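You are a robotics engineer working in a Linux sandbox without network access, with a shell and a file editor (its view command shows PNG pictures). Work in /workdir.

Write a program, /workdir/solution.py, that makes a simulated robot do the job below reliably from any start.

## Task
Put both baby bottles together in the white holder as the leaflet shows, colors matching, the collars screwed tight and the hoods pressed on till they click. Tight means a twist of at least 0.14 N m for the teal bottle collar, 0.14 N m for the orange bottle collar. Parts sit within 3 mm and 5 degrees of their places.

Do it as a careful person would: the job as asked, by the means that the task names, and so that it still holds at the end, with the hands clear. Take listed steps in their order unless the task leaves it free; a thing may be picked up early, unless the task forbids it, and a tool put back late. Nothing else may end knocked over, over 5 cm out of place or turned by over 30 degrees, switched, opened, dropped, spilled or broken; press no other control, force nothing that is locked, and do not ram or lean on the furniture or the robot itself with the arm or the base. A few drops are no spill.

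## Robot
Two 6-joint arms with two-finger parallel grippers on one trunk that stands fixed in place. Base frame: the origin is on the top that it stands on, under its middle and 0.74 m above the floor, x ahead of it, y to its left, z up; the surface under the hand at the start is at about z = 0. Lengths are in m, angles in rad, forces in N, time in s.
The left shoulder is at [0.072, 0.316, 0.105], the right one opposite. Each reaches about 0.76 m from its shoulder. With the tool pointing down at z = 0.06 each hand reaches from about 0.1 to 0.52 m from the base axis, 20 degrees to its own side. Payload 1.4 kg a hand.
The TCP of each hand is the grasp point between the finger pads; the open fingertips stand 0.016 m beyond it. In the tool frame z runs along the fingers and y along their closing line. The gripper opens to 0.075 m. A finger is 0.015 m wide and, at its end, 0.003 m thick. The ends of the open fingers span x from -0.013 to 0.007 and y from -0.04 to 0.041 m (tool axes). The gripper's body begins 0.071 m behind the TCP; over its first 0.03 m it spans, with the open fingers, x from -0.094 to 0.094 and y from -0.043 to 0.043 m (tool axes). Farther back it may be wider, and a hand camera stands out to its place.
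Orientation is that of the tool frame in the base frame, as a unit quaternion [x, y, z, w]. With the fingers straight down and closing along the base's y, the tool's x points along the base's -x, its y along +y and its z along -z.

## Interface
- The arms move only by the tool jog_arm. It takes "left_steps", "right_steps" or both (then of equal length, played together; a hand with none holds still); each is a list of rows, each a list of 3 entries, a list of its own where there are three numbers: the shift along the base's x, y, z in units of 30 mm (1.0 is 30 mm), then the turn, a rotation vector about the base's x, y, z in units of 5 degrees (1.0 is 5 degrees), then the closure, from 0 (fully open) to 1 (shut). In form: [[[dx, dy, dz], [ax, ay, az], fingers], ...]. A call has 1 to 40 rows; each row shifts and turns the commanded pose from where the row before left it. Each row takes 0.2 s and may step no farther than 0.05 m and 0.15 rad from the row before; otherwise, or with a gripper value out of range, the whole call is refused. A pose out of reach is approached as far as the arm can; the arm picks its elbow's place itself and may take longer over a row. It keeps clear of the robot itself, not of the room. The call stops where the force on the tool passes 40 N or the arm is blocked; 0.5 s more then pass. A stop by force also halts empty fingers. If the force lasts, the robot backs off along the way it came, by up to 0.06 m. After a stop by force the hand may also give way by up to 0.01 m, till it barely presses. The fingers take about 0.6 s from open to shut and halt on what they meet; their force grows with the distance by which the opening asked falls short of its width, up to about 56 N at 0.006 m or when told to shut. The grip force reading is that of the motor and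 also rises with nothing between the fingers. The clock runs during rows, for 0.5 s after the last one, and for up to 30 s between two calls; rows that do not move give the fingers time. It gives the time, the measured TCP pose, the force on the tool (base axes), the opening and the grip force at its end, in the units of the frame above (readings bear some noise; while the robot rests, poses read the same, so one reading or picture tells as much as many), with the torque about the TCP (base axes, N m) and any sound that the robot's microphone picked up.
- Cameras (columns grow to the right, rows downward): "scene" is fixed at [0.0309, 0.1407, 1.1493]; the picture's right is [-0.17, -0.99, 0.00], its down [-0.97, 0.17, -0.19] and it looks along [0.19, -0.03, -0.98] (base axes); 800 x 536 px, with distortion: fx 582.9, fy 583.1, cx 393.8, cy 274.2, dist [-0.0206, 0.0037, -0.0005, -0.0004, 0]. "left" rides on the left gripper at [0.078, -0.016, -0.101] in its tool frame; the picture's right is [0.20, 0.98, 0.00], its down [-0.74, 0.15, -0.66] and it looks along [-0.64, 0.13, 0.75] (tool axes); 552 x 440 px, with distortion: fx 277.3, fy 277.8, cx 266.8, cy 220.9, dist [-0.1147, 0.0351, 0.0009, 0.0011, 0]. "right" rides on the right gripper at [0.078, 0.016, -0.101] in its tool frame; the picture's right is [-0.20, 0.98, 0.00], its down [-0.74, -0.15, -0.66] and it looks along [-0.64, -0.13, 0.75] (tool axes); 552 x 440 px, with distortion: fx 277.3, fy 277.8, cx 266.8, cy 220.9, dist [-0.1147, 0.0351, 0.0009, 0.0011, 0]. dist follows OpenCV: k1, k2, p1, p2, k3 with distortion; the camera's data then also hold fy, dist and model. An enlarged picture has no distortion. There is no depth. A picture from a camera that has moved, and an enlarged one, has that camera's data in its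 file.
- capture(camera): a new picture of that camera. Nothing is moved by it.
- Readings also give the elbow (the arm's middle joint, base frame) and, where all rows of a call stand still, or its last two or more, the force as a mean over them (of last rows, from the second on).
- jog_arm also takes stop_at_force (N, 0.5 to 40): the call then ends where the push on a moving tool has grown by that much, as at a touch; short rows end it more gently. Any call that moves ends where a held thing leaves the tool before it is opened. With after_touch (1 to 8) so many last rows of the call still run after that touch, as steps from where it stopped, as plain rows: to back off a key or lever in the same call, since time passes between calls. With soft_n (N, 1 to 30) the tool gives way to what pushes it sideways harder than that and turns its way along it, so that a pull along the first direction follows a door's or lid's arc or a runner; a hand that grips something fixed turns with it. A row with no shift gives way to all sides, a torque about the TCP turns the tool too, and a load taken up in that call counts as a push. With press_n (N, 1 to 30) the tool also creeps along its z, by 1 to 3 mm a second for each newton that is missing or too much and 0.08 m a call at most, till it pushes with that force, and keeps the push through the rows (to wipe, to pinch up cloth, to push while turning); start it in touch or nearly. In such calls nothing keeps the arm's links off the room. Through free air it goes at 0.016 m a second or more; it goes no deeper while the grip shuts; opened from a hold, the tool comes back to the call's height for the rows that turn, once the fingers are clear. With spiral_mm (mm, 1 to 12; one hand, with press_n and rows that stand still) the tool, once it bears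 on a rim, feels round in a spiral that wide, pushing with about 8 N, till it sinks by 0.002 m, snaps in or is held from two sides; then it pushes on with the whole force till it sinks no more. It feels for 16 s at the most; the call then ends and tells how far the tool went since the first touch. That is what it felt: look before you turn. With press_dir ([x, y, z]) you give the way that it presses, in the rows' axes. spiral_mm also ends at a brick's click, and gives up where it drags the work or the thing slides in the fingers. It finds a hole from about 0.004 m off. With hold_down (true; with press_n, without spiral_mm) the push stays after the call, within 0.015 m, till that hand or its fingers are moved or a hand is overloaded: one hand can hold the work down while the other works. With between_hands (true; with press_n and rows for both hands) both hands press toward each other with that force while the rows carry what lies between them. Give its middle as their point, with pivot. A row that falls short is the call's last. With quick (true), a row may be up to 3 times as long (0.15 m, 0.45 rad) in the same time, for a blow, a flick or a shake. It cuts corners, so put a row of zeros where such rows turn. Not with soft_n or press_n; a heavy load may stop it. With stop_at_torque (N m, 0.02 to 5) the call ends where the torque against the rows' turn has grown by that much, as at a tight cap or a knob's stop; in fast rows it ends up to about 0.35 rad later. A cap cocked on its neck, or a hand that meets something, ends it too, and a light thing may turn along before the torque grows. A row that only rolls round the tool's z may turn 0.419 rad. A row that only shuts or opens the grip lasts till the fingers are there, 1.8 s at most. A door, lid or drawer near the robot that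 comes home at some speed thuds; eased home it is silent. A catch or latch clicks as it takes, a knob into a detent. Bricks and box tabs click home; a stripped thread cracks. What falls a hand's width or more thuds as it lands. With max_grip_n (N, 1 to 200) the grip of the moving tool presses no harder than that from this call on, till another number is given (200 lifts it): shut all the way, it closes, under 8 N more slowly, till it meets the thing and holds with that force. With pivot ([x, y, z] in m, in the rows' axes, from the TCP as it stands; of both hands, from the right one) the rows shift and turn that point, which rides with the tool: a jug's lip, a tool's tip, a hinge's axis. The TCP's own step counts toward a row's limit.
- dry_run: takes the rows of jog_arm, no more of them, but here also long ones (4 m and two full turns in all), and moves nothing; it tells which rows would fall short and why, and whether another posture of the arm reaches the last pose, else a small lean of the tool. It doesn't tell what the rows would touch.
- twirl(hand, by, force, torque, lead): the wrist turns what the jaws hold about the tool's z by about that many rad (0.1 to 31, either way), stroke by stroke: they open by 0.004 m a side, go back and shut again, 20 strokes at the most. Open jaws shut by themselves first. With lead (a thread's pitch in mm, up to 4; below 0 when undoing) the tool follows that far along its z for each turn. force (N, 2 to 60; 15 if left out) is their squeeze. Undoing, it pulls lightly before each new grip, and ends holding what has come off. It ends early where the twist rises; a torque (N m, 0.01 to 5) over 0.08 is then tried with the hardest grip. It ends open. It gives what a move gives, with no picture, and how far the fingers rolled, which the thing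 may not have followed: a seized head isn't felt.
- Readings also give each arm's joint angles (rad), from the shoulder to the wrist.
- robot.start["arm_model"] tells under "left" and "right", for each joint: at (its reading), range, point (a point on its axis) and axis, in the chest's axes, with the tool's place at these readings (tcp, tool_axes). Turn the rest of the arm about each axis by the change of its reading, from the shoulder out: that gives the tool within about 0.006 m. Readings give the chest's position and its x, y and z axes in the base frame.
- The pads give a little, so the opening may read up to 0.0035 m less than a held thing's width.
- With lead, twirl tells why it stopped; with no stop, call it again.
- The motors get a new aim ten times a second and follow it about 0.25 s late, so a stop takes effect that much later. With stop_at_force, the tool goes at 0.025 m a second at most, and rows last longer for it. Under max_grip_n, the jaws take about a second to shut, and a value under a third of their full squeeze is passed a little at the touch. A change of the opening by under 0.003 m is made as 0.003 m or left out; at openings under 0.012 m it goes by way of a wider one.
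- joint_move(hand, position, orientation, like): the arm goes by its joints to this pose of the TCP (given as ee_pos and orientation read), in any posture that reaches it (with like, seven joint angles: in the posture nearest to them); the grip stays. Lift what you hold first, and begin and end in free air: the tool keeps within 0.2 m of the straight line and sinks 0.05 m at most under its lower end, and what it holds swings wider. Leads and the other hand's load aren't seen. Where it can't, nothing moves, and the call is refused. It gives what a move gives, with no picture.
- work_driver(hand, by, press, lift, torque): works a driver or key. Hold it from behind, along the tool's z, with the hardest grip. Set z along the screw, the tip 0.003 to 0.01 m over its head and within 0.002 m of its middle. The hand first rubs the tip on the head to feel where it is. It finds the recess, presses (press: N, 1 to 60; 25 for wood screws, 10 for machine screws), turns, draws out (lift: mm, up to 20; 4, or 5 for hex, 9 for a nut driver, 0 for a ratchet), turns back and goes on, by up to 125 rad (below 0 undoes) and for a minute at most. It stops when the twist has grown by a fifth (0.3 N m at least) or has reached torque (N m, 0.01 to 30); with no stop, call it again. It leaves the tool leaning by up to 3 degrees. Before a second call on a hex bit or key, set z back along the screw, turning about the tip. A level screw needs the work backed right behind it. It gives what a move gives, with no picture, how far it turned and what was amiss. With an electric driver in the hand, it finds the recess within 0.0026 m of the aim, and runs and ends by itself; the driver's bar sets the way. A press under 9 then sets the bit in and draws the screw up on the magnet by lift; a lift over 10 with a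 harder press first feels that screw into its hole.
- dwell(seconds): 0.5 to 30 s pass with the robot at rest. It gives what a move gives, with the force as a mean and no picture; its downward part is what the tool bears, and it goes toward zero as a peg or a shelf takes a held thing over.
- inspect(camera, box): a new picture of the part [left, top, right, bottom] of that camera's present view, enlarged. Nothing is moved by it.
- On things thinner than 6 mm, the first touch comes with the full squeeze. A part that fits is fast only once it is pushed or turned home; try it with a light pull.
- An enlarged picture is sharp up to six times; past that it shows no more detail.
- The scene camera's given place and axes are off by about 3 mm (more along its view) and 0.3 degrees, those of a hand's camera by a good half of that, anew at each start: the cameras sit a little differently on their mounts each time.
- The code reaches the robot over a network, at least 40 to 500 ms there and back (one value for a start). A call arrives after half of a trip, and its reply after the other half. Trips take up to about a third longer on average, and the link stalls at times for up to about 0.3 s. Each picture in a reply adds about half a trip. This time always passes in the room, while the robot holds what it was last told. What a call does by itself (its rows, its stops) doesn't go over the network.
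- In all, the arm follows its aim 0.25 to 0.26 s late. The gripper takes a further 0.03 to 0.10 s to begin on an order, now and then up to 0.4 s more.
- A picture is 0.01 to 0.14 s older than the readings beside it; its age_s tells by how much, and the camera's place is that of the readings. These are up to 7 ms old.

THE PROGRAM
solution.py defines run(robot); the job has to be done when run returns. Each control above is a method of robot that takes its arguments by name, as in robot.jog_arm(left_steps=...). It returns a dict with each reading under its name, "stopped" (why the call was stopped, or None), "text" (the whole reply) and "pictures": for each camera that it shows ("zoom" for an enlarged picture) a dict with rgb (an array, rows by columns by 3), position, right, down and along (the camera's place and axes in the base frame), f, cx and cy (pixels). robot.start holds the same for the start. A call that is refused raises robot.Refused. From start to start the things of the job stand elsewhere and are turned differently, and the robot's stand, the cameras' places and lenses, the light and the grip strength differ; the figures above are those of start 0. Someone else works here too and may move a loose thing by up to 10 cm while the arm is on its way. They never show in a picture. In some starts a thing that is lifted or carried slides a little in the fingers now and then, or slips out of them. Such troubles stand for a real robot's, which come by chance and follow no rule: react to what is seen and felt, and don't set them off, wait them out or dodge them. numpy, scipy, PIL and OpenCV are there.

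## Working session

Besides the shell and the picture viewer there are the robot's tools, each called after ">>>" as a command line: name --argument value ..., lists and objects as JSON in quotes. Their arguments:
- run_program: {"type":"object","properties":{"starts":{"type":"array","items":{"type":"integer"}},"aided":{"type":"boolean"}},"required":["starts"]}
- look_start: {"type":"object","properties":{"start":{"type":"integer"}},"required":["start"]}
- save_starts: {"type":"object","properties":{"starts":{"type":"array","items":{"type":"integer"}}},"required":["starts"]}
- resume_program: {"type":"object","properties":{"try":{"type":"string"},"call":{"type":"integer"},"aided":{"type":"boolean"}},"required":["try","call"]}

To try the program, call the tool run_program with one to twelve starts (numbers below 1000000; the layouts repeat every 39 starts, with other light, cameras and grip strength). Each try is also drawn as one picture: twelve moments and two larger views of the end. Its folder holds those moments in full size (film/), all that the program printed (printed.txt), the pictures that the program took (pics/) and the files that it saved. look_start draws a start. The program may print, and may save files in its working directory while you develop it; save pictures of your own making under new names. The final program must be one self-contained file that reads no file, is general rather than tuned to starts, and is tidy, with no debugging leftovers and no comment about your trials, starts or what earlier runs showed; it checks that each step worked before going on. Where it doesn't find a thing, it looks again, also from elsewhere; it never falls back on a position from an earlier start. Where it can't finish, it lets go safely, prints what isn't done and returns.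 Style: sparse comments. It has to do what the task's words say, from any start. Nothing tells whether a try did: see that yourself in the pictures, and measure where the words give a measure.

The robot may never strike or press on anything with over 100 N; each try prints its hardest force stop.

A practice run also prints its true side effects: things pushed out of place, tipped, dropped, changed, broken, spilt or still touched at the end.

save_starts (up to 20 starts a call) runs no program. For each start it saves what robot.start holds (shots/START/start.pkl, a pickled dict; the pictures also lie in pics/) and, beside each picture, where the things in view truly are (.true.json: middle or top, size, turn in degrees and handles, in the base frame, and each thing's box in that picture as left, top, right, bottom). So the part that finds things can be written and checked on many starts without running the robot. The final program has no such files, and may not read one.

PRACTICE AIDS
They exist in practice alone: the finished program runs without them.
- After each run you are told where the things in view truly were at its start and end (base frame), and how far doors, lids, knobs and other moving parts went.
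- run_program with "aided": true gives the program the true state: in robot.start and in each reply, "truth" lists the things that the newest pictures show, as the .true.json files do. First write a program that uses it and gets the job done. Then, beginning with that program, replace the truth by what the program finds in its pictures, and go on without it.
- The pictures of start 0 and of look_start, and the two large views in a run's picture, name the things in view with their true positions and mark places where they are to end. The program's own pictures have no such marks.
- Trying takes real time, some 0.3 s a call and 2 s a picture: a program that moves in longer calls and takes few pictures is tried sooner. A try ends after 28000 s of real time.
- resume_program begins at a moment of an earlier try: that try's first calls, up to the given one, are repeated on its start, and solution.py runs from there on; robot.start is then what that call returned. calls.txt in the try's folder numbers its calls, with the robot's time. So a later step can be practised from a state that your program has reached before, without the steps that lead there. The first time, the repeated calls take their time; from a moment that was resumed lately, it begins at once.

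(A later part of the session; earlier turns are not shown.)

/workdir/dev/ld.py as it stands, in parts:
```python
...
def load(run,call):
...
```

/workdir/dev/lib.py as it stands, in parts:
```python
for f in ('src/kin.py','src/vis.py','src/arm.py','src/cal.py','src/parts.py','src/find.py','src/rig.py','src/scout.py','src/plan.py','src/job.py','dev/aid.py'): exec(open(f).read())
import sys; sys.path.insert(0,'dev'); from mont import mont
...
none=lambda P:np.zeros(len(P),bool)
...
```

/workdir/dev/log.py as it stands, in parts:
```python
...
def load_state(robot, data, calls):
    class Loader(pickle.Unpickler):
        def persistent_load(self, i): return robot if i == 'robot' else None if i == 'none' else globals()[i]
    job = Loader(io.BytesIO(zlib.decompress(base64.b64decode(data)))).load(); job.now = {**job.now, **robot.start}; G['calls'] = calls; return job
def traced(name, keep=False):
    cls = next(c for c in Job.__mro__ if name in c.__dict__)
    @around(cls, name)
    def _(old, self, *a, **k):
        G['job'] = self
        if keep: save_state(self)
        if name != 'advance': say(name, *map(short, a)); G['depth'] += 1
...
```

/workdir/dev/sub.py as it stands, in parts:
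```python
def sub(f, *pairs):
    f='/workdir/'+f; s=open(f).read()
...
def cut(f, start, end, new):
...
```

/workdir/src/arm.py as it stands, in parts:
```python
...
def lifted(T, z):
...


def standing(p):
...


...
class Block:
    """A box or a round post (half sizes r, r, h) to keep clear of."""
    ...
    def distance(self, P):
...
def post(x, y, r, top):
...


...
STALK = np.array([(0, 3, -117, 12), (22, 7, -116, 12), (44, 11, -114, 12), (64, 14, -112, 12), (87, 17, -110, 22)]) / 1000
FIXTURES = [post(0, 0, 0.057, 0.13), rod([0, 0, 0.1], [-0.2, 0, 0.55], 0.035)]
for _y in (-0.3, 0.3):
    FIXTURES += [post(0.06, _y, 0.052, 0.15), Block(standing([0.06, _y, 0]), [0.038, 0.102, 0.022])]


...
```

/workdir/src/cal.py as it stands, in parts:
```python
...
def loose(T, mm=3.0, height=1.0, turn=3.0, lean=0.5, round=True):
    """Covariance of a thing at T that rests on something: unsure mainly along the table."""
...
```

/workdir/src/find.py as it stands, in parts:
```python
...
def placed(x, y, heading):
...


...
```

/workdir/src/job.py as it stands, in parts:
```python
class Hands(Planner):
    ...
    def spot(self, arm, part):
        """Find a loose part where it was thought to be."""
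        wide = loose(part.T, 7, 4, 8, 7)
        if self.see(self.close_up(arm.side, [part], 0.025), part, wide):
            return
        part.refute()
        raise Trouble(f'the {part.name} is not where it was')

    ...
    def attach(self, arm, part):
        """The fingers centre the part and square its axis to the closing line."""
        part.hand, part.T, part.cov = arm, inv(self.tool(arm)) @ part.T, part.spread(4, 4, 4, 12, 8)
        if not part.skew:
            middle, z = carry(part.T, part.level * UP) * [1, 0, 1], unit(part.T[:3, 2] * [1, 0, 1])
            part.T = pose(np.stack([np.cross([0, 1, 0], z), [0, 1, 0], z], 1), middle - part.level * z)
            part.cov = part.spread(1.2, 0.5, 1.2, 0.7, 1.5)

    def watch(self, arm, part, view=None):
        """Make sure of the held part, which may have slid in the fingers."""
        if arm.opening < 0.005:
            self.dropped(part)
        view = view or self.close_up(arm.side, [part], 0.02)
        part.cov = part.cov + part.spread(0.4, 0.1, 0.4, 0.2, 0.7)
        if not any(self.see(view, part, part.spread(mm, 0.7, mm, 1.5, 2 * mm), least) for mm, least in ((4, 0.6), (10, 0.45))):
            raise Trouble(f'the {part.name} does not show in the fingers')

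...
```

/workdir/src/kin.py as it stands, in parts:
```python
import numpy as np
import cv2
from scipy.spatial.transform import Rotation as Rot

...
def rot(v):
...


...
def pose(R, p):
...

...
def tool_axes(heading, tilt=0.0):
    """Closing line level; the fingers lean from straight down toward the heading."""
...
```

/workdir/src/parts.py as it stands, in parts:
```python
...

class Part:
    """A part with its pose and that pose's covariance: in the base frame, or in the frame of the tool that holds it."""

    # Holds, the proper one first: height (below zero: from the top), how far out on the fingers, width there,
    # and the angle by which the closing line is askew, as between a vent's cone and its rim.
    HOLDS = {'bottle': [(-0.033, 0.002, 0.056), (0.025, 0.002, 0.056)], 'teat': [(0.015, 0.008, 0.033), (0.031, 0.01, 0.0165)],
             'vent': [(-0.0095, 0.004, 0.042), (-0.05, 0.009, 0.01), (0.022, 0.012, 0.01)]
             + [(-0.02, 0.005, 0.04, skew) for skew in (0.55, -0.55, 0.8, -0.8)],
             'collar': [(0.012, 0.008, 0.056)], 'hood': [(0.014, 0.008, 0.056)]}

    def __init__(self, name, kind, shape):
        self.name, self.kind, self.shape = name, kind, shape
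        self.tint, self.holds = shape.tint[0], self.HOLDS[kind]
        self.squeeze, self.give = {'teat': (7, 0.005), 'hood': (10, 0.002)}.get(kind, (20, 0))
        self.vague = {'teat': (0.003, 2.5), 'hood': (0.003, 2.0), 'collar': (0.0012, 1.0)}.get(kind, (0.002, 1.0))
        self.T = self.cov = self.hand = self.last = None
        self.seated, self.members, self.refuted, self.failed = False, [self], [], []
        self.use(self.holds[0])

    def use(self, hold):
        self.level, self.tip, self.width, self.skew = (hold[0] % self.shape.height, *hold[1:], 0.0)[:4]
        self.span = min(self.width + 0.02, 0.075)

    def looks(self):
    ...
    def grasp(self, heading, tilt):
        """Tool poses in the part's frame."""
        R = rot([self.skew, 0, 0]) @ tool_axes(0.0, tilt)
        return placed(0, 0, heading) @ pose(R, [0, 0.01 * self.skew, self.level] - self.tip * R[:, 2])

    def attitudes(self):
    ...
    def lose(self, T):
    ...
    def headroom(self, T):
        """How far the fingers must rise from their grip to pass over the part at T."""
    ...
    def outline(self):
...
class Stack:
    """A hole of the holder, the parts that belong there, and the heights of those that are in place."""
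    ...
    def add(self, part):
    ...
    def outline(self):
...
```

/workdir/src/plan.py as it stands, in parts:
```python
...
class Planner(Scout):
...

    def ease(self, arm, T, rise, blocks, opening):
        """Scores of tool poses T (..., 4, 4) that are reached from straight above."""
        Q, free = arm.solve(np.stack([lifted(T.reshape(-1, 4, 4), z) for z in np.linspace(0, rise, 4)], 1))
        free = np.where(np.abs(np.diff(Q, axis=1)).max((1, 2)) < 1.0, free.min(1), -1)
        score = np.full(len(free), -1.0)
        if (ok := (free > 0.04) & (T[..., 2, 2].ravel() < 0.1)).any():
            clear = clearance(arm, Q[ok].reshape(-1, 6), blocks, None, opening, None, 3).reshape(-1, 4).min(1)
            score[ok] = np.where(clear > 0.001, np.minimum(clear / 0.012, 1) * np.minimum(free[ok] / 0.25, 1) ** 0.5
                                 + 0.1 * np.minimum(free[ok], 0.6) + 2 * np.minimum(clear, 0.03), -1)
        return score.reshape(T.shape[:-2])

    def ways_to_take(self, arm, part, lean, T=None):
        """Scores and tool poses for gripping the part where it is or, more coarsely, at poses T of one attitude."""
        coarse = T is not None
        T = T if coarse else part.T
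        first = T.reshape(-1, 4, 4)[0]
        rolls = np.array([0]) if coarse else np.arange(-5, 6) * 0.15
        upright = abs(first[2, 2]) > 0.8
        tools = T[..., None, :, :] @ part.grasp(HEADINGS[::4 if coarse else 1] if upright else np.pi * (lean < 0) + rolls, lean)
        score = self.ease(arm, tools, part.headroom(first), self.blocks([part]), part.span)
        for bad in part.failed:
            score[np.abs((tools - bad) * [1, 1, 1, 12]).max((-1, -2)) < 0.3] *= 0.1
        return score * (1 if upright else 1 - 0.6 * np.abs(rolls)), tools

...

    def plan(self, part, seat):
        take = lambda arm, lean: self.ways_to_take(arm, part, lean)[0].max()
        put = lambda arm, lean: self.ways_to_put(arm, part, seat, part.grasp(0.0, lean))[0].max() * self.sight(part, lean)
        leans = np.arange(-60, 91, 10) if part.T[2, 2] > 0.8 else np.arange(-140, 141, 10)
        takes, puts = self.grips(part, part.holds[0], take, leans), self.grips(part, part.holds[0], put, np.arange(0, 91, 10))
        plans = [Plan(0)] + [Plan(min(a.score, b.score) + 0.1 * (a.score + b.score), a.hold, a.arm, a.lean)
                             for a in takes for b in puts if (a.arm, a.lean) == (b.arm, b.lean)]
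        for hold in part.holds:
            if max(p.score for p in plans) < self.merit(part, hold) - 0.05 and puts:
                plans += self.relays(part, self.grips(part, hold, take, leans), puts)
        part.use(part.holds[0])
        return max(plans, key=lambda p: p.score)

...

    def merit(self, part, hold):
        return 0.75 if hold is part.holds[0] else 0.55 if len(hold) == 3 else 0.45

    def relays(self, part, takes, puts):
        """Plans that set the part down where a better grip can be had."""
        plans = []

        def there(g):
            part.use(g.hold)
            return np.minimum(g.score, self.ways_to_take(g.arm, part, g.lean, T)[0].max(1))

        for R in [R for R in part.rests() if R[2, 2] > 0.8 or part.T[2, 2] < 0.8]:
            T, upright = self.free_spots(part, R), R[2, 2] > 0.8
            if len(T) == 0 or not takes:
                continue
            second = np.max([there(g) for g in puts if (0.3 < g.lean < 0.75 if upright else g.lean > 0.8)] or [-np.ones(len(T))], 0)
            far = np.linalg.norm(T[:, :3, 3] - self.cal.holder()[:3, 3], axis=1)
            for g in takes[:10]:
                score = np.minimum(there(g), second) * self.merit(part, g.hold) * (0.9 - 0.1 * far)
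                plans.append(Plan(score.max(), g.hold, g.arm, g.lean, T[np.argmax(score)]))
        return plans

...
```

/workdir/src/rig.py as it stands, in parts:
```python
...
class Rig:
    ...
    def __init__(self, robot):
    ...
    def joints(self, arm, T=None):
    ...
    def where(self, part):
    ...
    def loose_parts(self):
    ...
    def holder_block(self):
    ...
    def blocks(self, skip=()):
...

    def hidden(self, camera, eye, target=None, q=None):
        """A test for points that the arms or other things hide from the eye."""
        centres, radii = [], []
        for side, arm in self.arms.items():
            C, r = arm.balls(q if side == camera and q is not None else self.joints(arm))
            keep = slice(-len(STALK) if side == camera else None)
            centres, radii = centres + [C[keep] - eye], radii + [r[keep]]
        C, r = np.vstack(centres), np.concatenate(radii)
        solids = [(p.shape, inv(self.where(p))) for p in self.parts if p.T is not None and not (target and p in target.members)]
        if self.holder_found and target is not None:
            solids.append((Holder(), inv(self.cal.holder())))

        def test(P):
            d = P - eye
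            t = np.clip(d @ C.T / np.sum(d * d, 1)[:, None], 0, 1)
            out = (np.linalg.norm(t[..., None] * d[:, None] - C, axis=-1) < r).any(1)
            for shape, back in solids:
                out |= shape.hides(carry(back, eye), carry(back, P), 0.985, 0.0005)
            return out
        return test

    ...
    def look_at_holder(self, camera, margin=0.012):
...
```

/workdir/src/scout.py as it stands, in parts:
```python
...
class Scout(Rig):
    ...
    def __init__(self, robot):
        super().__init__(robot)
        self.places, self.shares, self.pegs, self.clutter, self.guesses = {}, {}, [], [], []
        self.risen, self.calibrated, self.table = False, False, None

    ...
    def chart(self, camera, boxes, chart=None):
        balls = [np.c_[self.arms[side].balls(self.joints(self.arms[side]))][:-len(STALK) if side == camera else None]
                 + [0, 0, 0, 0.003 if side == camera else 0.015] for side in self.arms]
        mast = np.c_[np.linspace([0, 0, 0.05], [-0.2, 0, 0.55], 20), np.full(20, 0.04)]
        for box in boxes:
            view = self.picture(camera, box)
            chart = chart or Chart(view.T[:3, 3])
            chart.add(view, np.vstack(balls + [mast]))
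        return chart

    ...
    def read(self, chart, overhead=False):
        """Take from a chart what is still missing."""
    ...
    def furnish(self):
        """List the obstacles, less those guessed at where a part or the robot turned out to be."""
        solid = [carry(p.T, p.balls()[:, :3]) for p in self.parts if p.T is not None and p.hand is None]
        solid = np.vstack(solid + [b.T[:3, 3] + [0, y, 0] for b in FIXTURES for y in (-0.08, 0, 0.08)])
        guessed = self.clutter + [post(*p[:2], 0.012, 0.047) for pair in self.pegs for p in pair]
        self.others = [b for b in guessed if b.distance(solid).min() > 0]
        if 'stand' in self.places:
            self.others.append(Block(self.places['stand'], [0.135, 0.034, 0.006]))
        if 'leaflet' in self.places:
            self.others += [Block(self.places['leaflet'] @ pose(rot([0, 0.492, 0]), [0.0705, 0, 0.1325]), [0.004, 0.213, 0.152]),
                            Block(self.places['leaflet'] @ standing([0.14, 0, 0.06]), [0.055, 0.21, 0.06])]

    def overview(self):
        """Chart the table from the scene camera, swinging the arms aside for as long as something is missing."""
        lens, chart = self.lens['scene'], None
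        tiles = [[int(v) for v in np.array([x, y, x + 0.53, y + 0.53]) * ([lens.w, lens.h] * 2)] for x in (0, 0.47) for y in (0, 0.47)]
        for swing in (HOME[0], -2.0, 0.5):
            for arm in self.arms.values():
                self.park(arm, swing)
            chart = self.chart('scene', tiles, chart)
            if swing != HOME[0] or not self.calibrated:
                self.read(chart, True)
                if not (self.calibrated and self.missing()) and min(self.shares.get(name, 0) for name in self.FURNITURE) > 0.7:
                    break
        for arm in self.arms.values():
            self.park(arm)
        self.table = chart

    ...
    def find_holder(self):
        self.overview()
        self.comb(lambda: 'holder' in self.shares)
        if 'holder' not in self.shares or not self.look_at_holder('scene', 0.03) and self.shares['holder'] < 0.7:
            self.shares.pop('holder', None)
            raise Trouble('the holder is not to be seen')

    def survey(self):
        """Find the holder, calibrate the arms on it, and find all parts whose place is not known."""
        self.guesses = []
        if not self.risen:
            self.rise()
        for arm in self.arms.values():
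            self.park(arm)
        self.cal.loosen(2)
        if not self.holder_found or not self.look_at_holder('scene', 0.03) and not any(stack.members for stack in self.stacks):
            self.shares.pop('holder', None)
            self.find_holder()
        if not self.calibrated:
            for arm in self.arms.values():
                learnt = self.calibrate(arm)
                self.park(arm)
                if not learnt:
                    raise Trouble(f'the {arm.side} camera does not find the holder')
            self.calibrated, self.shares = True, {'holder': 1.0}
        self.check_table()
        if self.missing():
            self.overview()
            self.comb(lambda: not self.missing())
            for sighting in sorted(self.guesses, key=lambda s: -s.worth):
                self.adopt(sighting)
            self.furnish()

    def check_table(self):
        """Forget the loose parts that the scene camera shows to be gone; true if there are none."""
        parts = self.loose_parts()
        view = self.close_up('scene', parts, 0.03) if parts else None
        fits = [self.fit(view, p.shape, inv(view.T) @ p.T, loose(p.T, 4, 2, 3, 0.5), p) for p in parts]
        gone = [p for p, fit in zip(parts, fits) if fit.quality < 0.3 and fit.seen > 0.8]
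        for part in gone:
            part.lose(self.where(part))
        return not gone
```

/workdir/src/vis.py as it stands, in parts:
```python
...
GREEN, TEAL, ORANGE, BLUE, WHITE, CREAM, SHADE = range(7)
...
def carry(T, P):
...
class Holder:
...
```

```bash
cd /workdir && ./tr 030_start88 'plan|take|>>>|->|read|\+|peer|holder v[0-9]+ s' 190 | sed -n '1,24p;44,75p'
```

```text
   9    9   read chart1 5s l0.57 s0.55 others 20 missing: ['short bottle', 'short vent', 'teat', 'orange collar', 'orange hood', 'tall bottle', 'tall vent', 'teat', 'teal collar', 'teal hood
  16   23   read chart2 5s l0.57 s0.55 others 26 missing: ['short bottle', 'short vent', 'teat', 'orange collar', 'orange hood', 'tall bottle', 'tall vent', 'teat', 'teal collar', 'teal hood
  23   40   read chart3 5s l0.57 s0.55 others 26 missing: ['short bottle', 'short vent', 'teat', 'orange collar', 'orange hood', 'tall bottle', 'tall vent', 'teat', 'teal collar', 'teal hood
  25   52  peer (300,-110,0)
  28   57   read chart4 1s l0.57 s0.55 others 26 missing: ['short bottle', 'short vent', 'teat', 'orange collar', 'orange hood', 'tall bottle', 'tall vent', 'teat', 'teal collar', 'teal hood
  28   57  peer (80,-110,0)
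  32   62   read chart5 2s l0.57 s0.55 others 26 missing: ['short bottle', 'short vent', 'teat', 'orange collar', 'orange hood', 'tall bottle', 'tall vent', 'teat', 'teal collar', 'teal hood
  32   62  peer (80,-330,0)
  35   71   read chart6 2s l0.57 s0.55 others 26 missing: ['short bottle', 'short vent', 'teat', 'orange collar', 'orange hood', 'tall bottle', 'tall vent', 'teat', 'teal collar', 'teal hood
  35   71  peer (300,110,0)
  39   82   read chart7 1s l0.57 s0.55 h0.99 others 26 missing: ['short bottle', 'short vent', 'teat', 'orange collar', 'orange hood', 'tall bottle', 'tall vent', 'teat', 'teal collar', 'tea
  40   82  holder v17 s N  q0.54/1.00 s0 (239,218) err(9,8)
  58  124   -> Y
  77  172   -> Y
  90  187   read chart8 15s h1.00 s0.55 others 18 missing: ['orange collar', 'orange hood', 'teat', 'teal collar'] guess: ['teat(491,857)', 'orange hood(367,-65)', 'teal collar(316,-497)']
  90  187    + short bottle (339,399,45) t0 err(9,-10,-0) T0
  90  187    + short vent (314,581,14) t78 err(5,-6,1) T79
  90  187    + teat (164,426,19) t0 err(6,-8,-0) T0
  90  187    + tall bottle (205,303,71) t0 err(10,-13,1) T0
  90  187    + tall vent (153,629,14) t83 err(5,-6,1) T83
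  90  187    + teal hood (410,142,21) t0 err(15,-15,-3) T0
  97  214   read chart9 6s h1.00 s0.55 others 18 missing: ['orange collar', 'orange hood', 'teal collar'] guess: ['teat(379,-809)', 'teat(491,857)', 'teat(363,-742)', 'teat(333,-366)', 'oran
  97  214    + teat (435,234,19) t0 err(9,-9,-0) T0
  99  227  peer (367,-65,0)
 127  301  -> 1.31 L 0.35 None w0.056
 127  301 take L short bottle 0.35
 166  345  -> Y
 166  345 plan tall bottle _
 166  345  -> 0.99 L 0.35 None w0.056
 166  345 take L tall bottle 0.35
 201  382  -> Y
 201  382 plan short vent _
 201  382  -> 0.83 L 1.22 None w0.042
 201  382 plan tall vent _
 201  382  -> 0.68 L -0.87 (297,-305,5) w0.042
 201  382 take L short vent 1.22
 220  412  holder v73 s Y  q0.73/0.64 s2 (230,211) err(-0,1)
 232  424  -> Y
 232  424 plan tall vent _
 232  424  -> 0.68 L -1.57 (79,-139,5) w0.042
 232  424 take L tall vent -1.57
 256  466 plan tall vent _
 256  466  -> 1.26 R 1.22 None w0.042
 256  466 take R tall vent 1.22
 280  503  holder v86 s Y  q0.75/0.65 s0 (230,210) err(0,0)
 293  516  -> Y
 293  516 plan teat _
 293  516  -> 1.30 L 0.52 None w0.033
 293  516 take L teat 0.52
 324  562  -> Y
 324  562 plan teat _
 324  562  -> 1.07 L 0.52 None w0.033
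 324  562 take L teat 0.52
 332  569 >>> Trouble: a part has been moved
 337  578  holder v98 s Y  q0.73/0.65 s0 (230,210) err(0,0)
 351  588   read chart18 4s h1.00 s0.76 others 21 missing: ['orange collar'] guess: []
```

```bash
cd /workdir && ./tr 030_start88 '.' 170 | awk '$1>=324 && $1<=372' | cut -c1-170; ./vw 030_start88 2 620 97 98 >/dev/null
```

```text
 324  562  see orange-stack v94 l Y  q0.60/0.67 q0.65/0.61 (280,213,52) t0 err(-1,0,1) T0
 324  562  see teat v94 l Y  q0.84/1.00 q0.84/1.00 (280,213,118) t0 err(-0,0,0) T0
 324  562  -> Y
 324  562 plan teat _
 324  562  -> 1.07 L 0.52 None w0.033
 324  562 take L teat 0.52
 328  567  see teat v95 l Y  q0.80/1.00 q0.79/1.00 (426,245,17) t0 err(-0,2,-2) T0
 331  569  see teat v96 l Y  q0.80/1.00 q0.80/1.00 (426,244,18) t0 err(0,1,-1) T0
 332  569 >>> Trouble: a part has been moved
 334  572 survey
 337  578  holder v98 s Y  q0.73/0.65 s0 (230,210) err(0,0)
 338  578  overview
 351  588   read chart18 4s h1.00 s0.76 others 21 missing: ['orange collar'] guess: []
 360  606   read chart19 3s h1.00 s0.76 others 22 missing: ['orange collar'] guess: []
 362  615  peer (176,74,0)
 366  621   read chart20 2s h1.00 s0.76 others 22 missing: [] guess: []
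 366  621    + orange collar (179,70,10) t0 err(-0,-2,0) T0
 366  621 plan teat _
 366  621  -> 1.07 L 0.52 None w0.033
 366  621 take L teat 0.52
 370  630  see teat v113 l Y  q0.76/1.00 q0.77/1.00 (425,244,18) t0 err(-1,1,-1) T0
 371  630 >>> Trouble: a part has been moved
```

View /tmp/m.png

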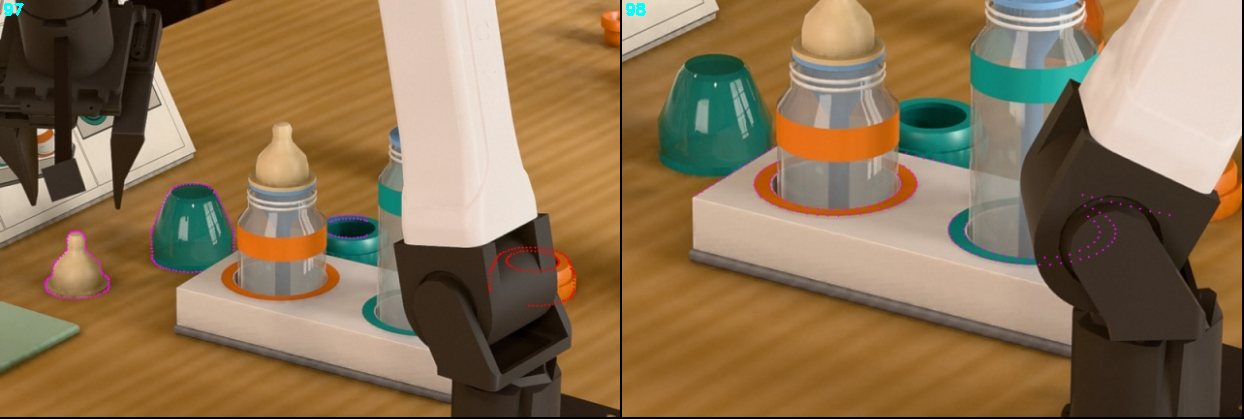

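```bash
cd /workdir && export OMP_NUM_THREADS=1; cat > /tmp/e.py <<'EOF'
exec(open('dev/sub.py').read())
sub('src/kin.py',("import numpy as np\nimport cv2\n","from collections import namedtuple\n\nimport cv2\nimport numpy as np\n"))
sub('src/arm.py',("""for _y in (-0.3, 0.3):
    FIXTURES += [post(0.06, _y, 0.052, 0.15), Block(standing([0.06, _y, 0]), [0.038, 0.102, 0.022])]
""","""FIXTURES += [post(0.06, y, 0.052, 0.15) for y in (-0.3, 0.3)] + [Block(standing([0.06, y, 0]), [0.038, 0.102, 0.022]) for y in (-0.3, 0.3)]
TRUNK = np.vstack([np.linspace([0, 0, 0.05, 0.05], [-0.2, 0, 0.55, 0.035], 20)]
                  + [np.linspace([0.06, y, 0.03, 0.042], [0.06, y, 0.115, 0.052], 4) for y in (-0.3, 0.3)])
"""))
cut('src/parts.py','class Part:','    def __init__(self, name, kind','''# A way to grip a part: at what height (below zero: from the top), how far out on the fingers, the width there,
# the angle by which the closing line is askew, how far beside the axis, and how good it is for moving the part aside.
Hold = namedtuple('Hold', 'level tip width skew aside merit', defaults=(0.0, 0.0, 0.55))
HOLDS = {'bottle': [Hold(-0.033, 0.002, 0.056, merit=0.75), Hold(0.025, 0.002, 0.056)],
         'vent': [Hold(-0.0095, 0.004, 0.042, merit=0.75), Hold(-0.05, 0.009, 0.01), Hold(0.022, 0.012, 0.01)]
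         + [Hold(-0.02, 0.005, 0.04, skew, 0.01 * skew, 0.45) for skew in (0.55, -0.55, 0.8, -0.8)],
         'teat': [Hold(0.015, 0.008, 0.033, merit=0.75), Hold(0.031, 0.01, 0.0165)],
         'collar': [Hold(0.012, 0.008, 0.056, merit=0.75)] + [Hold(0.016, 0.01, 0.013, 0, aside) for aside in (0.02, -0.02)],
         'hood': [Hold(0.014, 0.008, 0.056, merit=0.75)]}


class Part:
    """A part with its pose and that pose's covariance: in the base frame, or in the frame of the tool that holds it."""

''')
sub('src/parts.py',("self.HOLDS[kind]","HOLDS[kind]"),
("""        self.seated, self.members, self.refuted, self.failed = False, [self], [], []
""","""        self.seated, self.members, self.refuted, self.failed, self.daring = False, [self], [], [], 0.0
"""),
("""        self.level, self.tip, self.width, self.skew = (hold[0] % self.shape.height, *hold[1:], 0.0)[:4]
        self.span = min(self.width + 0.02, 0.075)
""","""        self.hold, self.level, self.width, self.span = hold, hold.level % self.shape.height, hold.width, min(hold.width + 0.02, 0.075)
"""),
("""        R = rot([self.skew, 0, 0]) @ tool_axes(0.0, tilt)
        return placed(0, 0, heading) @ pose(R, [0, 0.01 * self.skew, self.level] - self.tip * R[:, 2])
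""","""        R = rot([self.hold.skew, 0, 0]) @ tool_axes(0.0, tilt)
        return placed(0, 0, heading) @ pose(R, [0, self.hold.aside, self.level] - self.hold.tip * R[:, 2])
"""))
sub('src/rig.py',("""        centres, radii = [], []
        for side, arm in self.arms.items():
            C, r = arm.balls(q if side == camera and q is not None else self.joints(arm))
            keep = slice(-len(STALK) if side == camera else None)
            centres, radii = centres + [C[keep] - eye], radii + [r[keep]]
        C, r = np.vstack(centres), np.concatenate(radii)
""","""        balls = self.body(camera, q)
        C, r = balls[:, :3] - eye, balls[:, 3]
"""),
("""    def hidden(self, camera, eye, target=None, q=None):
        \"\"\"A test for points that the arms or""","""    def body(self, camera, q=None, pad=0.0):
        \"\"\"Balls that cover what the camera may see of the robot.\"\"\"
        balls = [TRUNK]
        for side, arm in self.arms.items():
            cover = np.c_[arm.balls(q if side == camera and q is not None else self.joints(arm))]
            balls.append(cover[:-len(STALK)] + [0, 0, 0, pad / 5] if side == camera else cover + [0, 0, 0, pad])
        return np.vstack(balls)

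    def hidden(self, camera, eye, target=None, q=None):
        \"\"\"A test for points that the robot or"""))
cut('src/scout.py',"        balls = [np.c_[self.arms[side].balls","        for box in boxes:","")
sub('src/scout.py',("chart.add(view, np.vstack(balls + [mast]))","chart.add(view, self.body(camera, pad=0.015))"),
("self.places, self.shares, self.pegs, self.clutter, self.guesses = {}, {}, [], [], []","self.places, self.shares, self.pegs, self.clutter, self.guesses, self.missed = {}, {}, [], [], [], []"),
("""            self.calibrated, self.shares = True, {'holder': 1.0}
""","""            self.look_at_holder('scene', 0.03)
            self.calibrated, self.shares = True, {'holder': 1.0}
"""),
('''shows to be gone; true if there are none."""
        parts = self.loose_parts()
''','''shows to be gone, each once at most; true if there are none."""
        parts = [part for part in self.loose_parts() if part not in self.missed]
'''),
("""        for part in gone:
            part.lose(self.where(part))
""","""        for part in gone:
            part.lose(part.T)
        self.missed += gone
"""),
("""            self.others.append(Block(self.places['stand'], [0.135, 0.034, 0.006]))
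""","""            self.others.append(self.stand_block())
"""),
("""    def overview(self):""","""    def stand_block(self):
        return Block(lifted(self.places['stand'], -0.01), [0.135, 0.034, 0.016])

    def afloat(self, part):
        \"\"\"How far the part is seen above what it rests on, which is the arm's error of height at that spot.\"\"\"
        P = carry(part.T, part.outline())
        grounds = [self.holder_block()] + ([self.stand_block()] if 'stand' in self.places else [])
        return np.clip(min(P[:, 2].min(), *(b.distance(P).min() for b in grounds)), -0.012, 0.006)

    def overview(self):"""))
sub('src/plan.py',("def ease(self, arm, T, rise, blocks, opening):","def ease(self, arm, T, rise, blocks, opening, daring=0.0):"),
(".reshape(-1, 4).min(1)\n",".reshape(-1, 4).min(1)\n            clear = np.maximum(clear, 0.3 * (clear + daring))\n"),
("""        score = self.ease(arm, tools, part.headroom(first), self.blocks([part]), part.span)
""","""        if part.hold.aside and not part.hold.skew and not -0.2 < lean < 0.6:
            return -np.ones(tools.shape[:-2]), tools
        true = tools if coarse else lifted(tools, -self.afloat(part))
        score = self.ease(arm, true, part.headroom(first), self.blocks([part]), part.span, part.daring)
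"""),
("""    def plan(self, part, seat):
""","""    def plan(self, part, seat):
        \"\"\"The best plan; where there is none, the hand may come closer to things than it should.\"\"\"
        for part.daring in (0.0, 0.007, 0.012):
            if (plan := self.best_plan(part, seat)).arm:
                break
        return plan

    def best_plan(self, part, seat):
"""),
("self.merit(part, hold) - 0.05","hold.merit - 0.05"),("self.merit(part, g.hold)","g.hold.merit"),
("""    def merit(self, part, hold):
        return 0.75 if hold is part.holds[0] else 0.55 if len(hold) == 3 else 0.45

""",""))
sub('src/job.py',("if not part.skew:","if not part.hold.aside:"),("loose(part.T, 7, 4, 8, 7)","loose(part.T, 7, 5, 8, 7)"),("((4, 0.6), (10, 0.45))","((4, 0.6), (10, 0.35))"))
sub('dev/log.py',("G['calls'] = calls; return job","""G['calls'] = calls
    fresh = [Stack('orange', ORANGE, 'short', Holder.HOLE, 90), Stack('teal', TEAL, 'tall', -Holder.HOLE, 140)]
    for a, b in list(zip(job.parts, [p for s in fresh for p in s.parts])) + list(zip(job.stacks, fresh)):
        for k, v in b.__dict__.items():
            if k not in a.__dict__ or k == 'holds': a.__dict__[k] = v
    job.__dict__.setdefault('missed', [])
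    return job"""))
EOF
python /tmp/e.py; grep -n "FIXTURES\[" src/*.py; python dev/tp.py 11 18 19 28; python dev/sim.py 11 18; ls runs/030_start89/v/*.bin
```

```text
src/scout.py:111:        solids = [carry(part.T, part.outline()) for part in self.parts if part.T is not None] + [b.corners() for b in FIXTURES[2:]]
11 . bL80(0.69)>L20 vL-60(0.69)>L60 vL90(0.62) . . .~90 cR-10'1(0.52)>L40~160 . . 9s
18 . . . . . . cR0'1(0.53)>R30~165 .~160 . . 6s
19 . . vL-40'2(0.12)>L70 . . . .~105 .~165 . . 5s
28 . . vL-80'2(0.29)>R80 . . . .~105 .~160 . . 7s
11 424 calls 592s cpu 14s Both bottles are together.
18 368 calls 550s cpu 15s Both bottles are together.
runs/030_start89/v/state108.bin
runs/030_start89/v/state142.bin
runs/030_start89/v/state165.bin
runs/030_start89/v/state198.bin
runs/030_start89/v/state2.bin
runs/030_start89/v/state221.bin
runs/030_start89/v/state252.bin
runs/030_start89/v/state283.bin
runs/030_start89/v/state323.bin
runs/030_start89/v/state354.bin
runs/030_start89/v/state361.bin
runs/030_start89/v/state365.bin
runs/030_start89/v/state367.bin
runs/030_start89/v/state384.bin
runs/030_start89/v/state386.bin
runs/030_start89/v/state491.bin
runs/030_start89/v/state498.bin
runs/030_start89/v/state502.bin
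runs/030_start89/v/state504.bin
runs/030_start89/v/state521.bin
runs/030_start89/v/state528.bin
runs/030_start89/v/state617.bin
runs/030_start89/v/state623.bin
runs/030_start89/v/state665.bin
```

```bash
cd /workdir && ./res 030_start89 365
```

```text
(no output)
```

>>> resume_program --try "030_start89" --call 365 --aided true

```text
start 89: the program ran to its end; ended at 1194 s after 334 calls; force stops 0; side effects: none; picture: runs/031_start89/film.png
truly, at the start (base frame, m): bottle holder middle [0.234, 0.12, 0.016], turned 96.0 degrees; tall baby bottle middle [0.195, 0.372, 0.027], turned 170.0 degrees; long vent tube middle [0.403, 0.322, 0.015], turned 137.0 degrees; wide teat middle [0.435, -0.055, 0.019], turned 3.0 degrees; short baby bottle middle [0.528, 0.333, 0.045], turned 81.0 degrees; short vent tube middle [0.261, 0.493, 0.013], turned -39.0 degrees; wide teat middle [0.297, 0.385, 0.019], turned -168.0 degrees; teal bottle collar middle [0.154, -0.323, 0.01], turned 86.0 degrees; teal bottle hood middle [0.143, -0.13, 0.024], turned -34.0 degrees; orange bottle collar middle [0.316, -0.154, 0.01], turned 85.0 degrees; orange bottle hood middle [0.387, -0.294, 0.024], turned 143.0 degrees; pink button rim middle [0.315, -0.49, 0.012], turned -90.0 degrees; blue button rim middle [0.245, -0.49, 0.012], turned -90.0 degrees; orange button rim middle [0.385, -0.56, 0.012], turned -90.0 degrees; purple button rim middle [0.245, -0.56, 0.012], turned -90.0 degrees; green button rim middle [0.385, -0.63, 0.012], turned -90.0 degrees
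truly, at the end (base frame, m): bottle holder middle [0.233, 0.121, 0.016], turned 96.0 degrees; tall baby bottle middle [0.239, 0.069, 0.076], turned -158.0 degrees; long vent tube middle [0.239, 0.07, 0.087], turned -177.0 degrees; short baby bottle middle [0.226, 0.172, 0.051], turned -74.0 degrees; short vent tube middle [0.226, 0.173, 0.062], turned -114.0 degrees; wide teat middle [0.239, 0.069, 0.168], turned -75.0 degrees; teal bottle collar middle [0.239, 0.069, 0.145], turned 166.0 degrees; teal bottle hood middle [0.239, 0.069, 0.17], turned 55.0 degrees; orange bottle collar middle [0.226, 0.172, 0.095], turned -113.0 degrees; orange bottle hood middle [0.226, 0.172, 0.12], turned -87.0 degrees; blue button rim middle [0.245, -0.49, 0.012], turned -90.0 degrees; pink button rim middle [0.315, -0.49, 0.012], turned -90.0 degrees; purple button rim middle [0.245, -0.56, 0.012], turned -90.0 degrees; red button rim middle [0.315, -0.56, 0.012], turned -90.0 degrees; orange button rim middle [0.385, -0.56, 0.012], turned -90.0 degrees; yellow button rim middle [0.245, -0.63, 0.012], turned -90.0 degrees
```

```bash
cd /workdir; ./tr 031_start89 'plan|take|see [a-z]+ collar|>>>|->|shut|lower|\+|sunk|!!' 190 | sed -n '1,62p'
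```

```text
 371  608 plan orange collar _
 371  608  -> 1.31 L 0.70 None w0.056
 371  608 take L orange collar 0.70
 375  617  see orange collar v3 l Y  q0.85/1.00 q0.85/1.00 (311,-155,3) t1 err(-5,-1,-7) T0
 381  623  lower Y (-0.3,0.1,1.0) [ 0. -2.  3.]
 383  626  shut 54.9
 386  629  see orange collar v5 l Y  q0.84/0.91 q0.85/0.91 (311,-156,37) t1 err(-4,0,-6) T1 in(0.8,0.3,7.9) -40
 389  637  see orange collar v6 l Y  q0.82/0.90 q0.82/0.90 (221,169,164) t0 err(-6,-1,-1) T1 in(0.6,0.2,8.3) -41
 393  642  see orange collar v7 l Y  q0.91/0.86 (221,173,123) t0 err(-7,-2,-1) T1 in(0.4,0.3,8.6) -41
 399  648  lower Y (0.9,-0.4,0.4) [0. 0. 2.]
 401  649  see orange collar v8 l Y  q0.89/0.71 q0.89/0.71 (221,170,101) t0 err(-5,-2,-0) T0 in(0.3,0.4,8.6) -40
 405  654  see orange collar v9 l Y  q0.88/0.83 q0.88/0.83 (219,170,100) t0 err(-7,-2,-1) T0
 405  654  -> Y
 405  654   -> L 0.26 [19]
 481  820  see orange collar v11 l Y  q0.85/0.80 q0.85/0.80 (218,172,94) t0 err(-8,-0,-1) T0
 481  820  sunk 6.9
 481  820 plan teal collar _
 481  820  -> 0.52 R -0.17 (338,55,0) w0.013
 481  820 take R teal collar -0.17
 486  832  see teal collar v12 r Y  q0.93/0.94 (147,-323,9) t0 err(-7,-0,-1) T0
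 492  838  lower Y (-0.8,0.4,0.7) [0. 2. 3.]
 496  843  shut 9.6
 499  846  see teal collar v14 r Y  q0.62/0.65 q0.62/0.67 (152,-331,46) t17 err(-9,-1,-2) T20 in(-2.1,-21.3,4.7) 24
 503  854  see teal collar v15 r Y  q0.70/0.66 q0.67/0.67 (338,56,41) t1 err(-9,0,-2) T22 in(-1.9,-21.1,4.1) 24
 507  859  lower N (-1.0,0.8,8.8) [-3. -3. -2.]
 509  862 plan teal collar _
 509  862  -> 1.31 L 0.52 None w0.056
 509  862 take L teal collar 0.52
 514  874  see teal collar v16 l Y  q0.33/0.95 q0.92/1.00 (337,56,6) t1 err(-8,1,-4) T0
 517  876  see teal collar v17 l Y  q0.91/0.95 (338,56,6) t1 err(-7,1,-4) T0
 523  882  lower Y (0.0,0.5,0.6) [ 2. -3.  5.]
 524  885  shut 54.9
 527  888  see teal collar v19 l Y  q0.88/0.92 q0.88/0.92 (337,57,42) t1 err(-7,1,-4) T0 in(0.2,0.3,8.5) -30
 531  897  see teal collar v20 l Y  q0.89/0.91 q0.90/0.91 (233,70,211) t0 err(-6,-1,-1) T0 in(0.0,0.3,8.8) -30
 535  902  see teal collar v21 l Y  q0.92/0.91 (228,67,173) t0 err(-6,-1,-1) T0 in(-0.0,0.4,8.9) -30
 539  906  lower Y (0.8,-1.6,1.3) [1. 0. 1.]
 541  907  see teal collar v22 l Y  q0.87/0.76 q0.88/0.76 (231,67,152) t1 err(-6,-2,-1) T1 in(-0.0,0.5,8.9) -30
 545  912  see teal collar v23 l Y  q0.95/0.86 (233,66,150) t0 err(-6,-1,-1) T0
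 545  912  -> Y
 545  912   -> L 0.17 [33]
 596 1046  see teal collar v25 l Y  q0.88/0.79 q0.88/0.79 (232,69,142) t0 err(-7,-0,-3) T0
 596 1046  sunk 8.8
 596 1046 plan orange hood _
 596 1046  -> 1.30 R 0.70 None w0.056
 596 1046 take R orange hood 0.70
 607 1063  lower Y (-0.2,-0.8,0.7) [ 1. -1.  1.]
 612 1069  shut 52.8
 629 1094  lower Y (0.2,1.2,-0.2) [1. 3. 2.]
 633 1098  -> Y
 633 1098   -> L 0.09 5.93
 648 1121  !! None snap
 651 1125 plan teal hood _
 651 1125  -> 1.33 L 0.70 None w0.056
 651 1125 take L teal hood 0.70
 660 1139  lower Y (0.1,-0.3,0.5) [0. 1. 1.]
 662 1143  shut 51.3
 677 1165  lower Y (0.7,-1.1,0.8) [ 2. -1.  5.]
 681 1169  -> Y
 681 1169   -> L 0.09 5.59
 692 1183  !! None snap
 699 1194 >>> Both bottles are together.
```

```bash
cd /workdir && ./tr 030_start79 'plan|take|see teat|>>>|->|shut|lower|\+|!!|peer|read' 170 | awk '$1>=268 && $1<=400' | cut -c1-150; echo; ./tr 030_start84 'plan|take|see short v|>>>|->|\+|peer' 170 | awk '$1>=40 && $1<=290' | grep -vE 'bottle|hood|collar' | cut -c1-150
```

```text
 268  402  lower Y (-0.2,-0.9,2.4) [-0. -2.  1.]
 272  406  see teat v80 l Y  q0.71/1.00 q0.71/1.00 (190,-194,118) t0 err(3,-0,0) T0
 272  406  -> Y
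 272  406 plan teat _
 272  406  -> 0.53 L 0.70 (315,-193,0) w0.0165
 272  406 take L teat 0.70
 276  416  see teat v81 l Y  q0.71/1.00 q0.69/1.00 (389,186,24) t0 err(3,3,-1) T0
 282  422  lower Y (1.3,0.7,-0.0) [ 1. -1.  1.]
 286  427  shut 15.5
 287  429  !! stopped in row 4 (left hand): the held thing left the tool; the commanded pose is now the measured one None
 287  429 >>> Trouble: the teat slipped out
 304  444   read chart6 1s h1.00 l0.95 s0.88 others 6 missing: ['teat'] guess: ['teat(390,186)']
 311  458   read chart7 1s h1.00 l0.95 s0.88 others 6 missing: ['teat'] guess: ['teat(390,186)']
 313  465  peer (390,186,0)
 316  474   read chart8 1s h1.00 l0.95 s0.88 others 6 missing: ['teat'] guess: ['teat(388,186)']
 316  474  peer (80,-110,0)
 320  488   read chart9 1s h1.00 l0.95 s0.88 others 6 missing: ['teat'] guess: ['teat(393,127)', 'teat(380,167)']
 320  488  peer (80,110,0)
 324  502   read chart10 1s h1.00 l0.95 s0.88 others 6 missing: ['teat'] guess: []
 324  502  peer (80,-330,0)
 328  516   read chart11 1s h1.00 l0.95 s0.88 others 6 missing: ['teat'] guess: []
 328  516  peer (80,-550,0)
 331  525   read chart12 1s h1.00 l0.95 s0.88 others 6 missing: [] guess: ['teat(253,-883)', 'teat(336,-652)']
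 331  525    + teat (266,-727,12) t115 err(79,-533,-106) T0
 331  525 plan teat _
 331  525  -> 0.67 R 2.44 (165,150,20) w0.033
 331  525 take R teat 2.44
 335  533  see teat v102 r Y  q0.52/1.00 q0.58/1.00 (262,-733,1) t116 err(75,-539,-117) T0
 335  533 >>> Trouble: no way to grip the teat
 341  539 plan teat _
 341  539  -> 0 None 0.00 None wNone
 341  539 >>> Trouble: no way to get the teat to its place
 357  552   read chart13 1s h1.00 l0.95 s0.88 others 6 missing: ['teat'] guess: ['teat(390,186)']
 364  565   read chart14 1s h1.00 l0.95 s0.88 others 6 missing: ['teat'] guess: ['teat(390,186)']
 366  573  peer (390,186,-0)
 370  579   read chart15 1s h1.00 l0.95 s0.88 others 6 missing: ['teat'] guess: ['teat(389,183)']
 370  579  peer (260,-730,0)
 374  591   read chart16 1s h1.00 l0.95 s0.88 others 6 missing: [] guess: ['teat(238,-897)', 'teat(327,-651)']
 374  591    + teat (259,-720,19) t0 err(72,-526,-99) T0
 374  591 plan teat _
 374  591  -> 1.32 R 0.70 None w0.033
 374  591 take R teat 0.70
 379  602  see teat v121 r N  q0.37/1.00 q0.34/1.00 (259,-720,19) t0 err(72,-526,-99) T0
 379  602 >>> Trouble: the teat is not where it was
 398  619   read chart17 1s h1.00 l0.95 s0.88 others 6 missing: ['teat'] guess: ['teat(390,186)']

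  47   90   -> Y
  67  143   -> Y
  82  158    + teat (166,-2,19) t0 err(4,1,-0) T0
  82  158    + tall vent (307,372,13) t83 err(5,1,-0) T83
  82  158    + teat (531,174,19) t0 err(5,2,-0) T0
  91  194  peer (445,-8,0)
  95  200  peer (241,-711,0)
  98  208  peer (326,-886,0)
 101  220  peer (80,-330,0)
 104  225  peer (155,-446,-0)
 107  229  peer (80,110,0)
 111  242  peer (80,550,0)
 115  250  peer (80,-110,0)
 119  262  peer (80,330,0)
 123  274  peer (300,110,0)
 127  288  peer (300,-110,0)
 131  301  peer (520,110,0)
 135  312    + short vent (472,35,13) t78 err(6,-2,0) T79
 135  312  -> 1.28 R 0.35 None w0.056
 169  353  -> Y
 169  353  -> 1.19 R 0.52 None w0.056
 211  398  -> Y
 211  398 plan short vent _
 211  398  -> 0 None 0.00 None wNone
 211  398 plan tall vent _
 211  398  -> 1.24 L 1.40 None w0.042
 211  398 take L tall vent 1.40
 243  439  -> Y
 243  439 plan short vent _
 243  439  -> 0 None 0.00 None wNone
 243  439 >>> Trouble: no way to get the short vent to its place
 269  482  peer (450,-1,0)
 273  488  peer (241,-711,0)
 276  495  peer (332,-889,0)
 279  501  peer (488,67,0)
 283  512  peer (80,-330,0)
 287  525  peer (80,110,0)
```

```bash
cd /workdir && ./vw 030_start79 4 320 81 82 102 121 >/dev/null; cp /tmp/m.png /tmp/m1.png; ./tr 030_start79 'plan|take|see teat|>>>|->|shut|lower|\+|!!|peer|read' 170 | awk '$1>=398 && $1<=560' | grep -v peer | cut -c1-150; ./tr 030_start84 'plan|take|see short v|>>>|->|\+|read' 170 | awk '$1>=287 && $1<=390' | grep -vE 'bottle|hood|collar' | cut -c1-150; python - <<'EOF'
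import cv2,numpy as np
a=cv2.imread('/tmp/m1.png')
def crop(run,n,x,y,r=160):
    im=cv2.imread(f'/workdir/runs/{run}/v/chart{n}.jpg'); eye=np.load(f'/workdir/runs/{run}/v/chart{n}.npz')['eye']
    u,v=int(950-y),int(950-x); im=cv2.copyMakeBorder(im,r,r,r,r,cv2.BORDER_CONSTANT); return im[v:v+2*r,u:u+2*r]
b=np.hstack([crop('030_start79',6,390,186),crop('030_start79',8,390,186),crop('030_start84',3,470,35),crop('030_start84',5,470,35)])
w=max(a.shape[1],b.shape[1]); pad=lambda i:cv2.copyMakeBorder(i,0,0,0,w-i.shape[1],cv2.BORDER_CONSTANT)
cv2.imwrite('/tmp/m.png',np.vstack([pad(a),pad(b)]))
EOF
```

```text
 398  619   read chart17 1s h1.00 l0.95 s0.88 others 6 missing: ['teat'] guess: ['teat(390,186)']
 405  632   read chart18 1s h1.00 l0.95 s0.88 others 7 missing: ['teat'] guess: ['teat(390,186)']
 411  646   read chart19 1s h1.00 l0.95 s0.88 others 7 missing: ['teat'] guess: ['teat(387,183)']
 415  658   read chart20 1s h1.00 l0.95 s0.88 others 7 missing: ['teat'] guess: ['teat(231,-867)', 'teat(326,-651)', 'teat(247,-709)']
 419  667   read chart21 1s h1.00 l0.95 s0.88 others 7 missing: ['teat'] guess: []
 423  678   read chart22 1s h1.00 l0.95 s0.88 others 7 missing: ['teat'] guess: ['teat(392,184)']
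 427  689   read chart23 1s h1.00 l0.95 s0.88 others 7 missing: ['teat'] guess: ['teat(254,-720)', 'teat(241,-876)', 'teat(236,-890)', 'teat(245,-706)
 430  700   read chart24 1s h1.00 l0.95 s0.88 others 7 missing: ['teat'] guess: ['teat(324,-652)', 'teat(329,-654)', 'teat(253,-724)']
 433  704   read chart25 0s h1.00 l0.95 s0.88 others 7 missing: ['teat'] guess: []
 436  708   read chart26 0s h1.00 l0.95 s0.88 others 7 missing: ['teat'] guess: []
 440  721   read chart27 1s h1.00 l0.95 s0.88 others 7 missing: ['teat'] guess: ['teat(390,190)']
 444  735   read chart28 1s h1.00 l0.95 s0.88 others 7 missing: ['teat'] guess: []
 447  739   read chart29 1s h1.00 l0.95 s0.88 others 7 missing: ['teat'] guess: ['teat(394,185)']
 451  753   read chart30 1s h1.00 l0.95 s0.88 others 7 missing: ['teat'] guess: ['teat(519,-254)']
 455  767   read chart31 1s h1.00 l0.95 s0.88 others 7 missing: ['teat'] guess: ['teat(144,515)']
 459  773   read chart32 1s h1.00 l0.95 s0.88 others 7 missing: ['teat'] guess: []
 463  785   read chart33 1s h1.00 l0.95 s0.88 others 7 missing: ['teat'] guess: []
 467  790   read chart34 1s h1.00 l0.95 s0.88 others 7 missing: ['teat'] guess: []
 471  802   read chart35 1s h1.00 l0.95 s0.88 others 7 missing: ['teat'] guess: ['teat(388,181)']
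 475  807   read chart36 1s h1.00 l0.95 s0.88 others 7 missing: ['teat'] guess: []
 478  816   read chart37 0s h1.00 l0.95 s0.88 others 7 missing: ['teat'] guess: []
 482  828   read chart38 1s h1.00 l0.95 s0.88 others 7 missing: ['teat'] guess: ['teat(321,-650)']
 486  840   read chart39 1s h1.00 l0.95 s0.88 others 7 missing: ['teat'] guess: ['teat(425,500)']
 491  854   read chart40 1s h1.00 l0.95 s0.88 others 7 missing: ['teat'] guess: ['teat(671,-805)', 'teat(310,-644)']
 491  854 plan teat _
 491  854  -> 0.53 L 0.70 (309,-182,0) w0.0165
 491  854 take L teat 0.70
 496  868  see teat v158 l Y  q0.72/1.00 q0.72/1.00 (388,185,24) t1 err(2,2,-1) T0
 502  874  lower Y (0.5,0.4,0.4) [ 1. -1.  1.]
 504  877  shut 16.4
 507  880  see teat v160 l Y  q0.48/0.88 q0.68/0.87 (394,188,52) t2 err(7,7,-3) T1 in(1.8,-0.8,18.0) -38
 511  889  see teat v161 l Y  q0.69/0.86 q0.68/0.87 (309,-184,50) t0 err(2,-6,-4) T3 in(1.2,-0.4,19.2) -38
 514  892  lower Y (1.2,0.3,1.0) [-1.  1.  2.]
 516  894 plan teat _
 516  894  -> 1.32 L 0.70 None w0.033
 516  894 take L teat 0.70
 520  898  see teat v162 l Y  q0.73/1.00 q0.73/1.00 (310,-175,19) t0 err(4,-0,0) T0
 525  902  lower Y (-0.3,0.3,0.1) [-3.  4.  1.]
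 528  907  shut 24.5
 531  910  see teat v164 l Y  q0.62/0.83 q0.66/0.82 (310,-176,71) t1 err(3,-0,1) T0 in(-1.2,-0.4,8.0) -39
 534  916  see teat v165 l Y  q0.63/0.86 q0.72/0.79 (216,-94,194) t2 err(2,-1,0) T1 in(-1.8,-0.6,8.4) -37
 538  919  see teat v166 l Y  q0.65/0.85 q0.74/0.80 (214,-95,181) t1 err(3,-2,-1) T3 in(-2.2,-0.6,9.0) -36
 541  922  lower Y (0.1,0.6,1.3) [ 0. -2.  1.]
 545  926  see teat v167 l Y  q0.81/1.00 q0.81/1.00 (215,-92,168) t0 err(3,1,-0) T0
 545  926  -> Y
 545  926 plan orange collar _
 545  926  -> 1.27 R 0.70 None w0.056
 545  926 take R orange collar 0.70
 556  942  lower Y (-0.3,-0.3,-0.3) [-1. -0.  1.]
 557  944  shut 55.1
 287  525   read chart24 0s h1.00 s0.93 l0.95 others 9 missing: ['short vent'] guess: []
 291  536   read chart25 1s h1.00 s0.93 l0.95 others 9 missing: ['short vent'] guess: []
 294  544   read chart26 0s h1.00 s0.93 l0.95 others 9 missing: ['short vent'] guess: []
 298  556   read chart27 1s h1.00 s0.93 l0.95 others 9 missing: ['short vent'] guess: []
 302  565   read chart28 0s h1.00 s0.93 l0.95 others 9 missing: ['short vent'] guess: []
 305  569   read chart29 1s h1.00 s0.93 l0.95 others 9 missing: ['short vent'] guess: ['short vent(452,-3)']
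 309  583   read chart30 1s h1.00 s0.93 l0.95 others 9 missing: ['short vent'] guess: ['short vent(447,-3)']
 313  596   read chart31 1s h1.00 s0.93 l0.95 others 9 missing: ['short vent'] guess: ['short vent(451,-4)']
 317  607   read chart32 1s h1.00 s0.93 l0.95 others 9 missing: ['short vent'] guess: ['short vent(449,-3)']
 321  612   read chart33 0s h1.00 s0.93 l0.95 others 9 missing: ['short vent'] guess: ['short vent(197,-690)']
 324  621   read chart34 1s h1.00 s0.93 l0.95 others 9 missing: ['short vent'] guess: ['short vent(243,-714)']
 327  630   read chart35 0s h1.00 s0.93 l0.95 others 9 missing: ['short vent'] guess: []
 331  640   read chart36 1s h1.00 s0.93 l0.95 others 9 missing: ['short vent'] guess: []
 335  651   read chart37 0s h1.00 s0.93 l0.95 others 9 missing: ['short vent'] guess: []
 338  655   read chart38 0s h1.00 s0.93 l0.95 others 9 missing: ['short vent'] guess: []
 342  668   read chart39 0s h1.00 s0.93 l0.95 others 9 missing: ['short vent'] guess: []
 346  678   read chart40 0s h1.00 s0.93 l0.95 others 9 missing: ['short vent'] guess: []
 350  689   read chart41 1s h1.00 s0.93 l0.95 others 9 missing: ['short vent'] guess: []
 353  693   read chart42 0s h1.00 s0.93 l0.95 others 9 missing: ['short vent'] guess: []
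 356  697   read chart43 0s h1.00 s0.93 l0.95 others 9 missing: ['short vent'] guess: []
 359  701   read chart44 1s h1.00 s0.93 l0.95 others 9 missing: ['short vent'] guess: []
 359  701 plan short vent _
 359  701  -> 0.31 L 2.09 (311,-84,4) w0.04
 359  701 take L short vent 2.09
 364  716  see short vent v115 l Y  q0.93/1.00 (473,37,15) t79 err(7,-0,2) T79
 377  729  see short vent v117 l Y  q0.82/0.86 q0.82/0.86 (471,40,65) t78 err(8,0,2) T79 in(-4.5,-2.0,6.9) -120
 380  737  see short vent v118 l Y  q0.84/0.92 q0.84/0.92 (324,-126,47) t79 err(5,-1,1) T79 in(-4.3,-2.0,6.8) -120
 386  743 plan short vent _
 386  743  -> 0.96 R 0.87 None w0.042
 386  743 take R short vent 0.87
```

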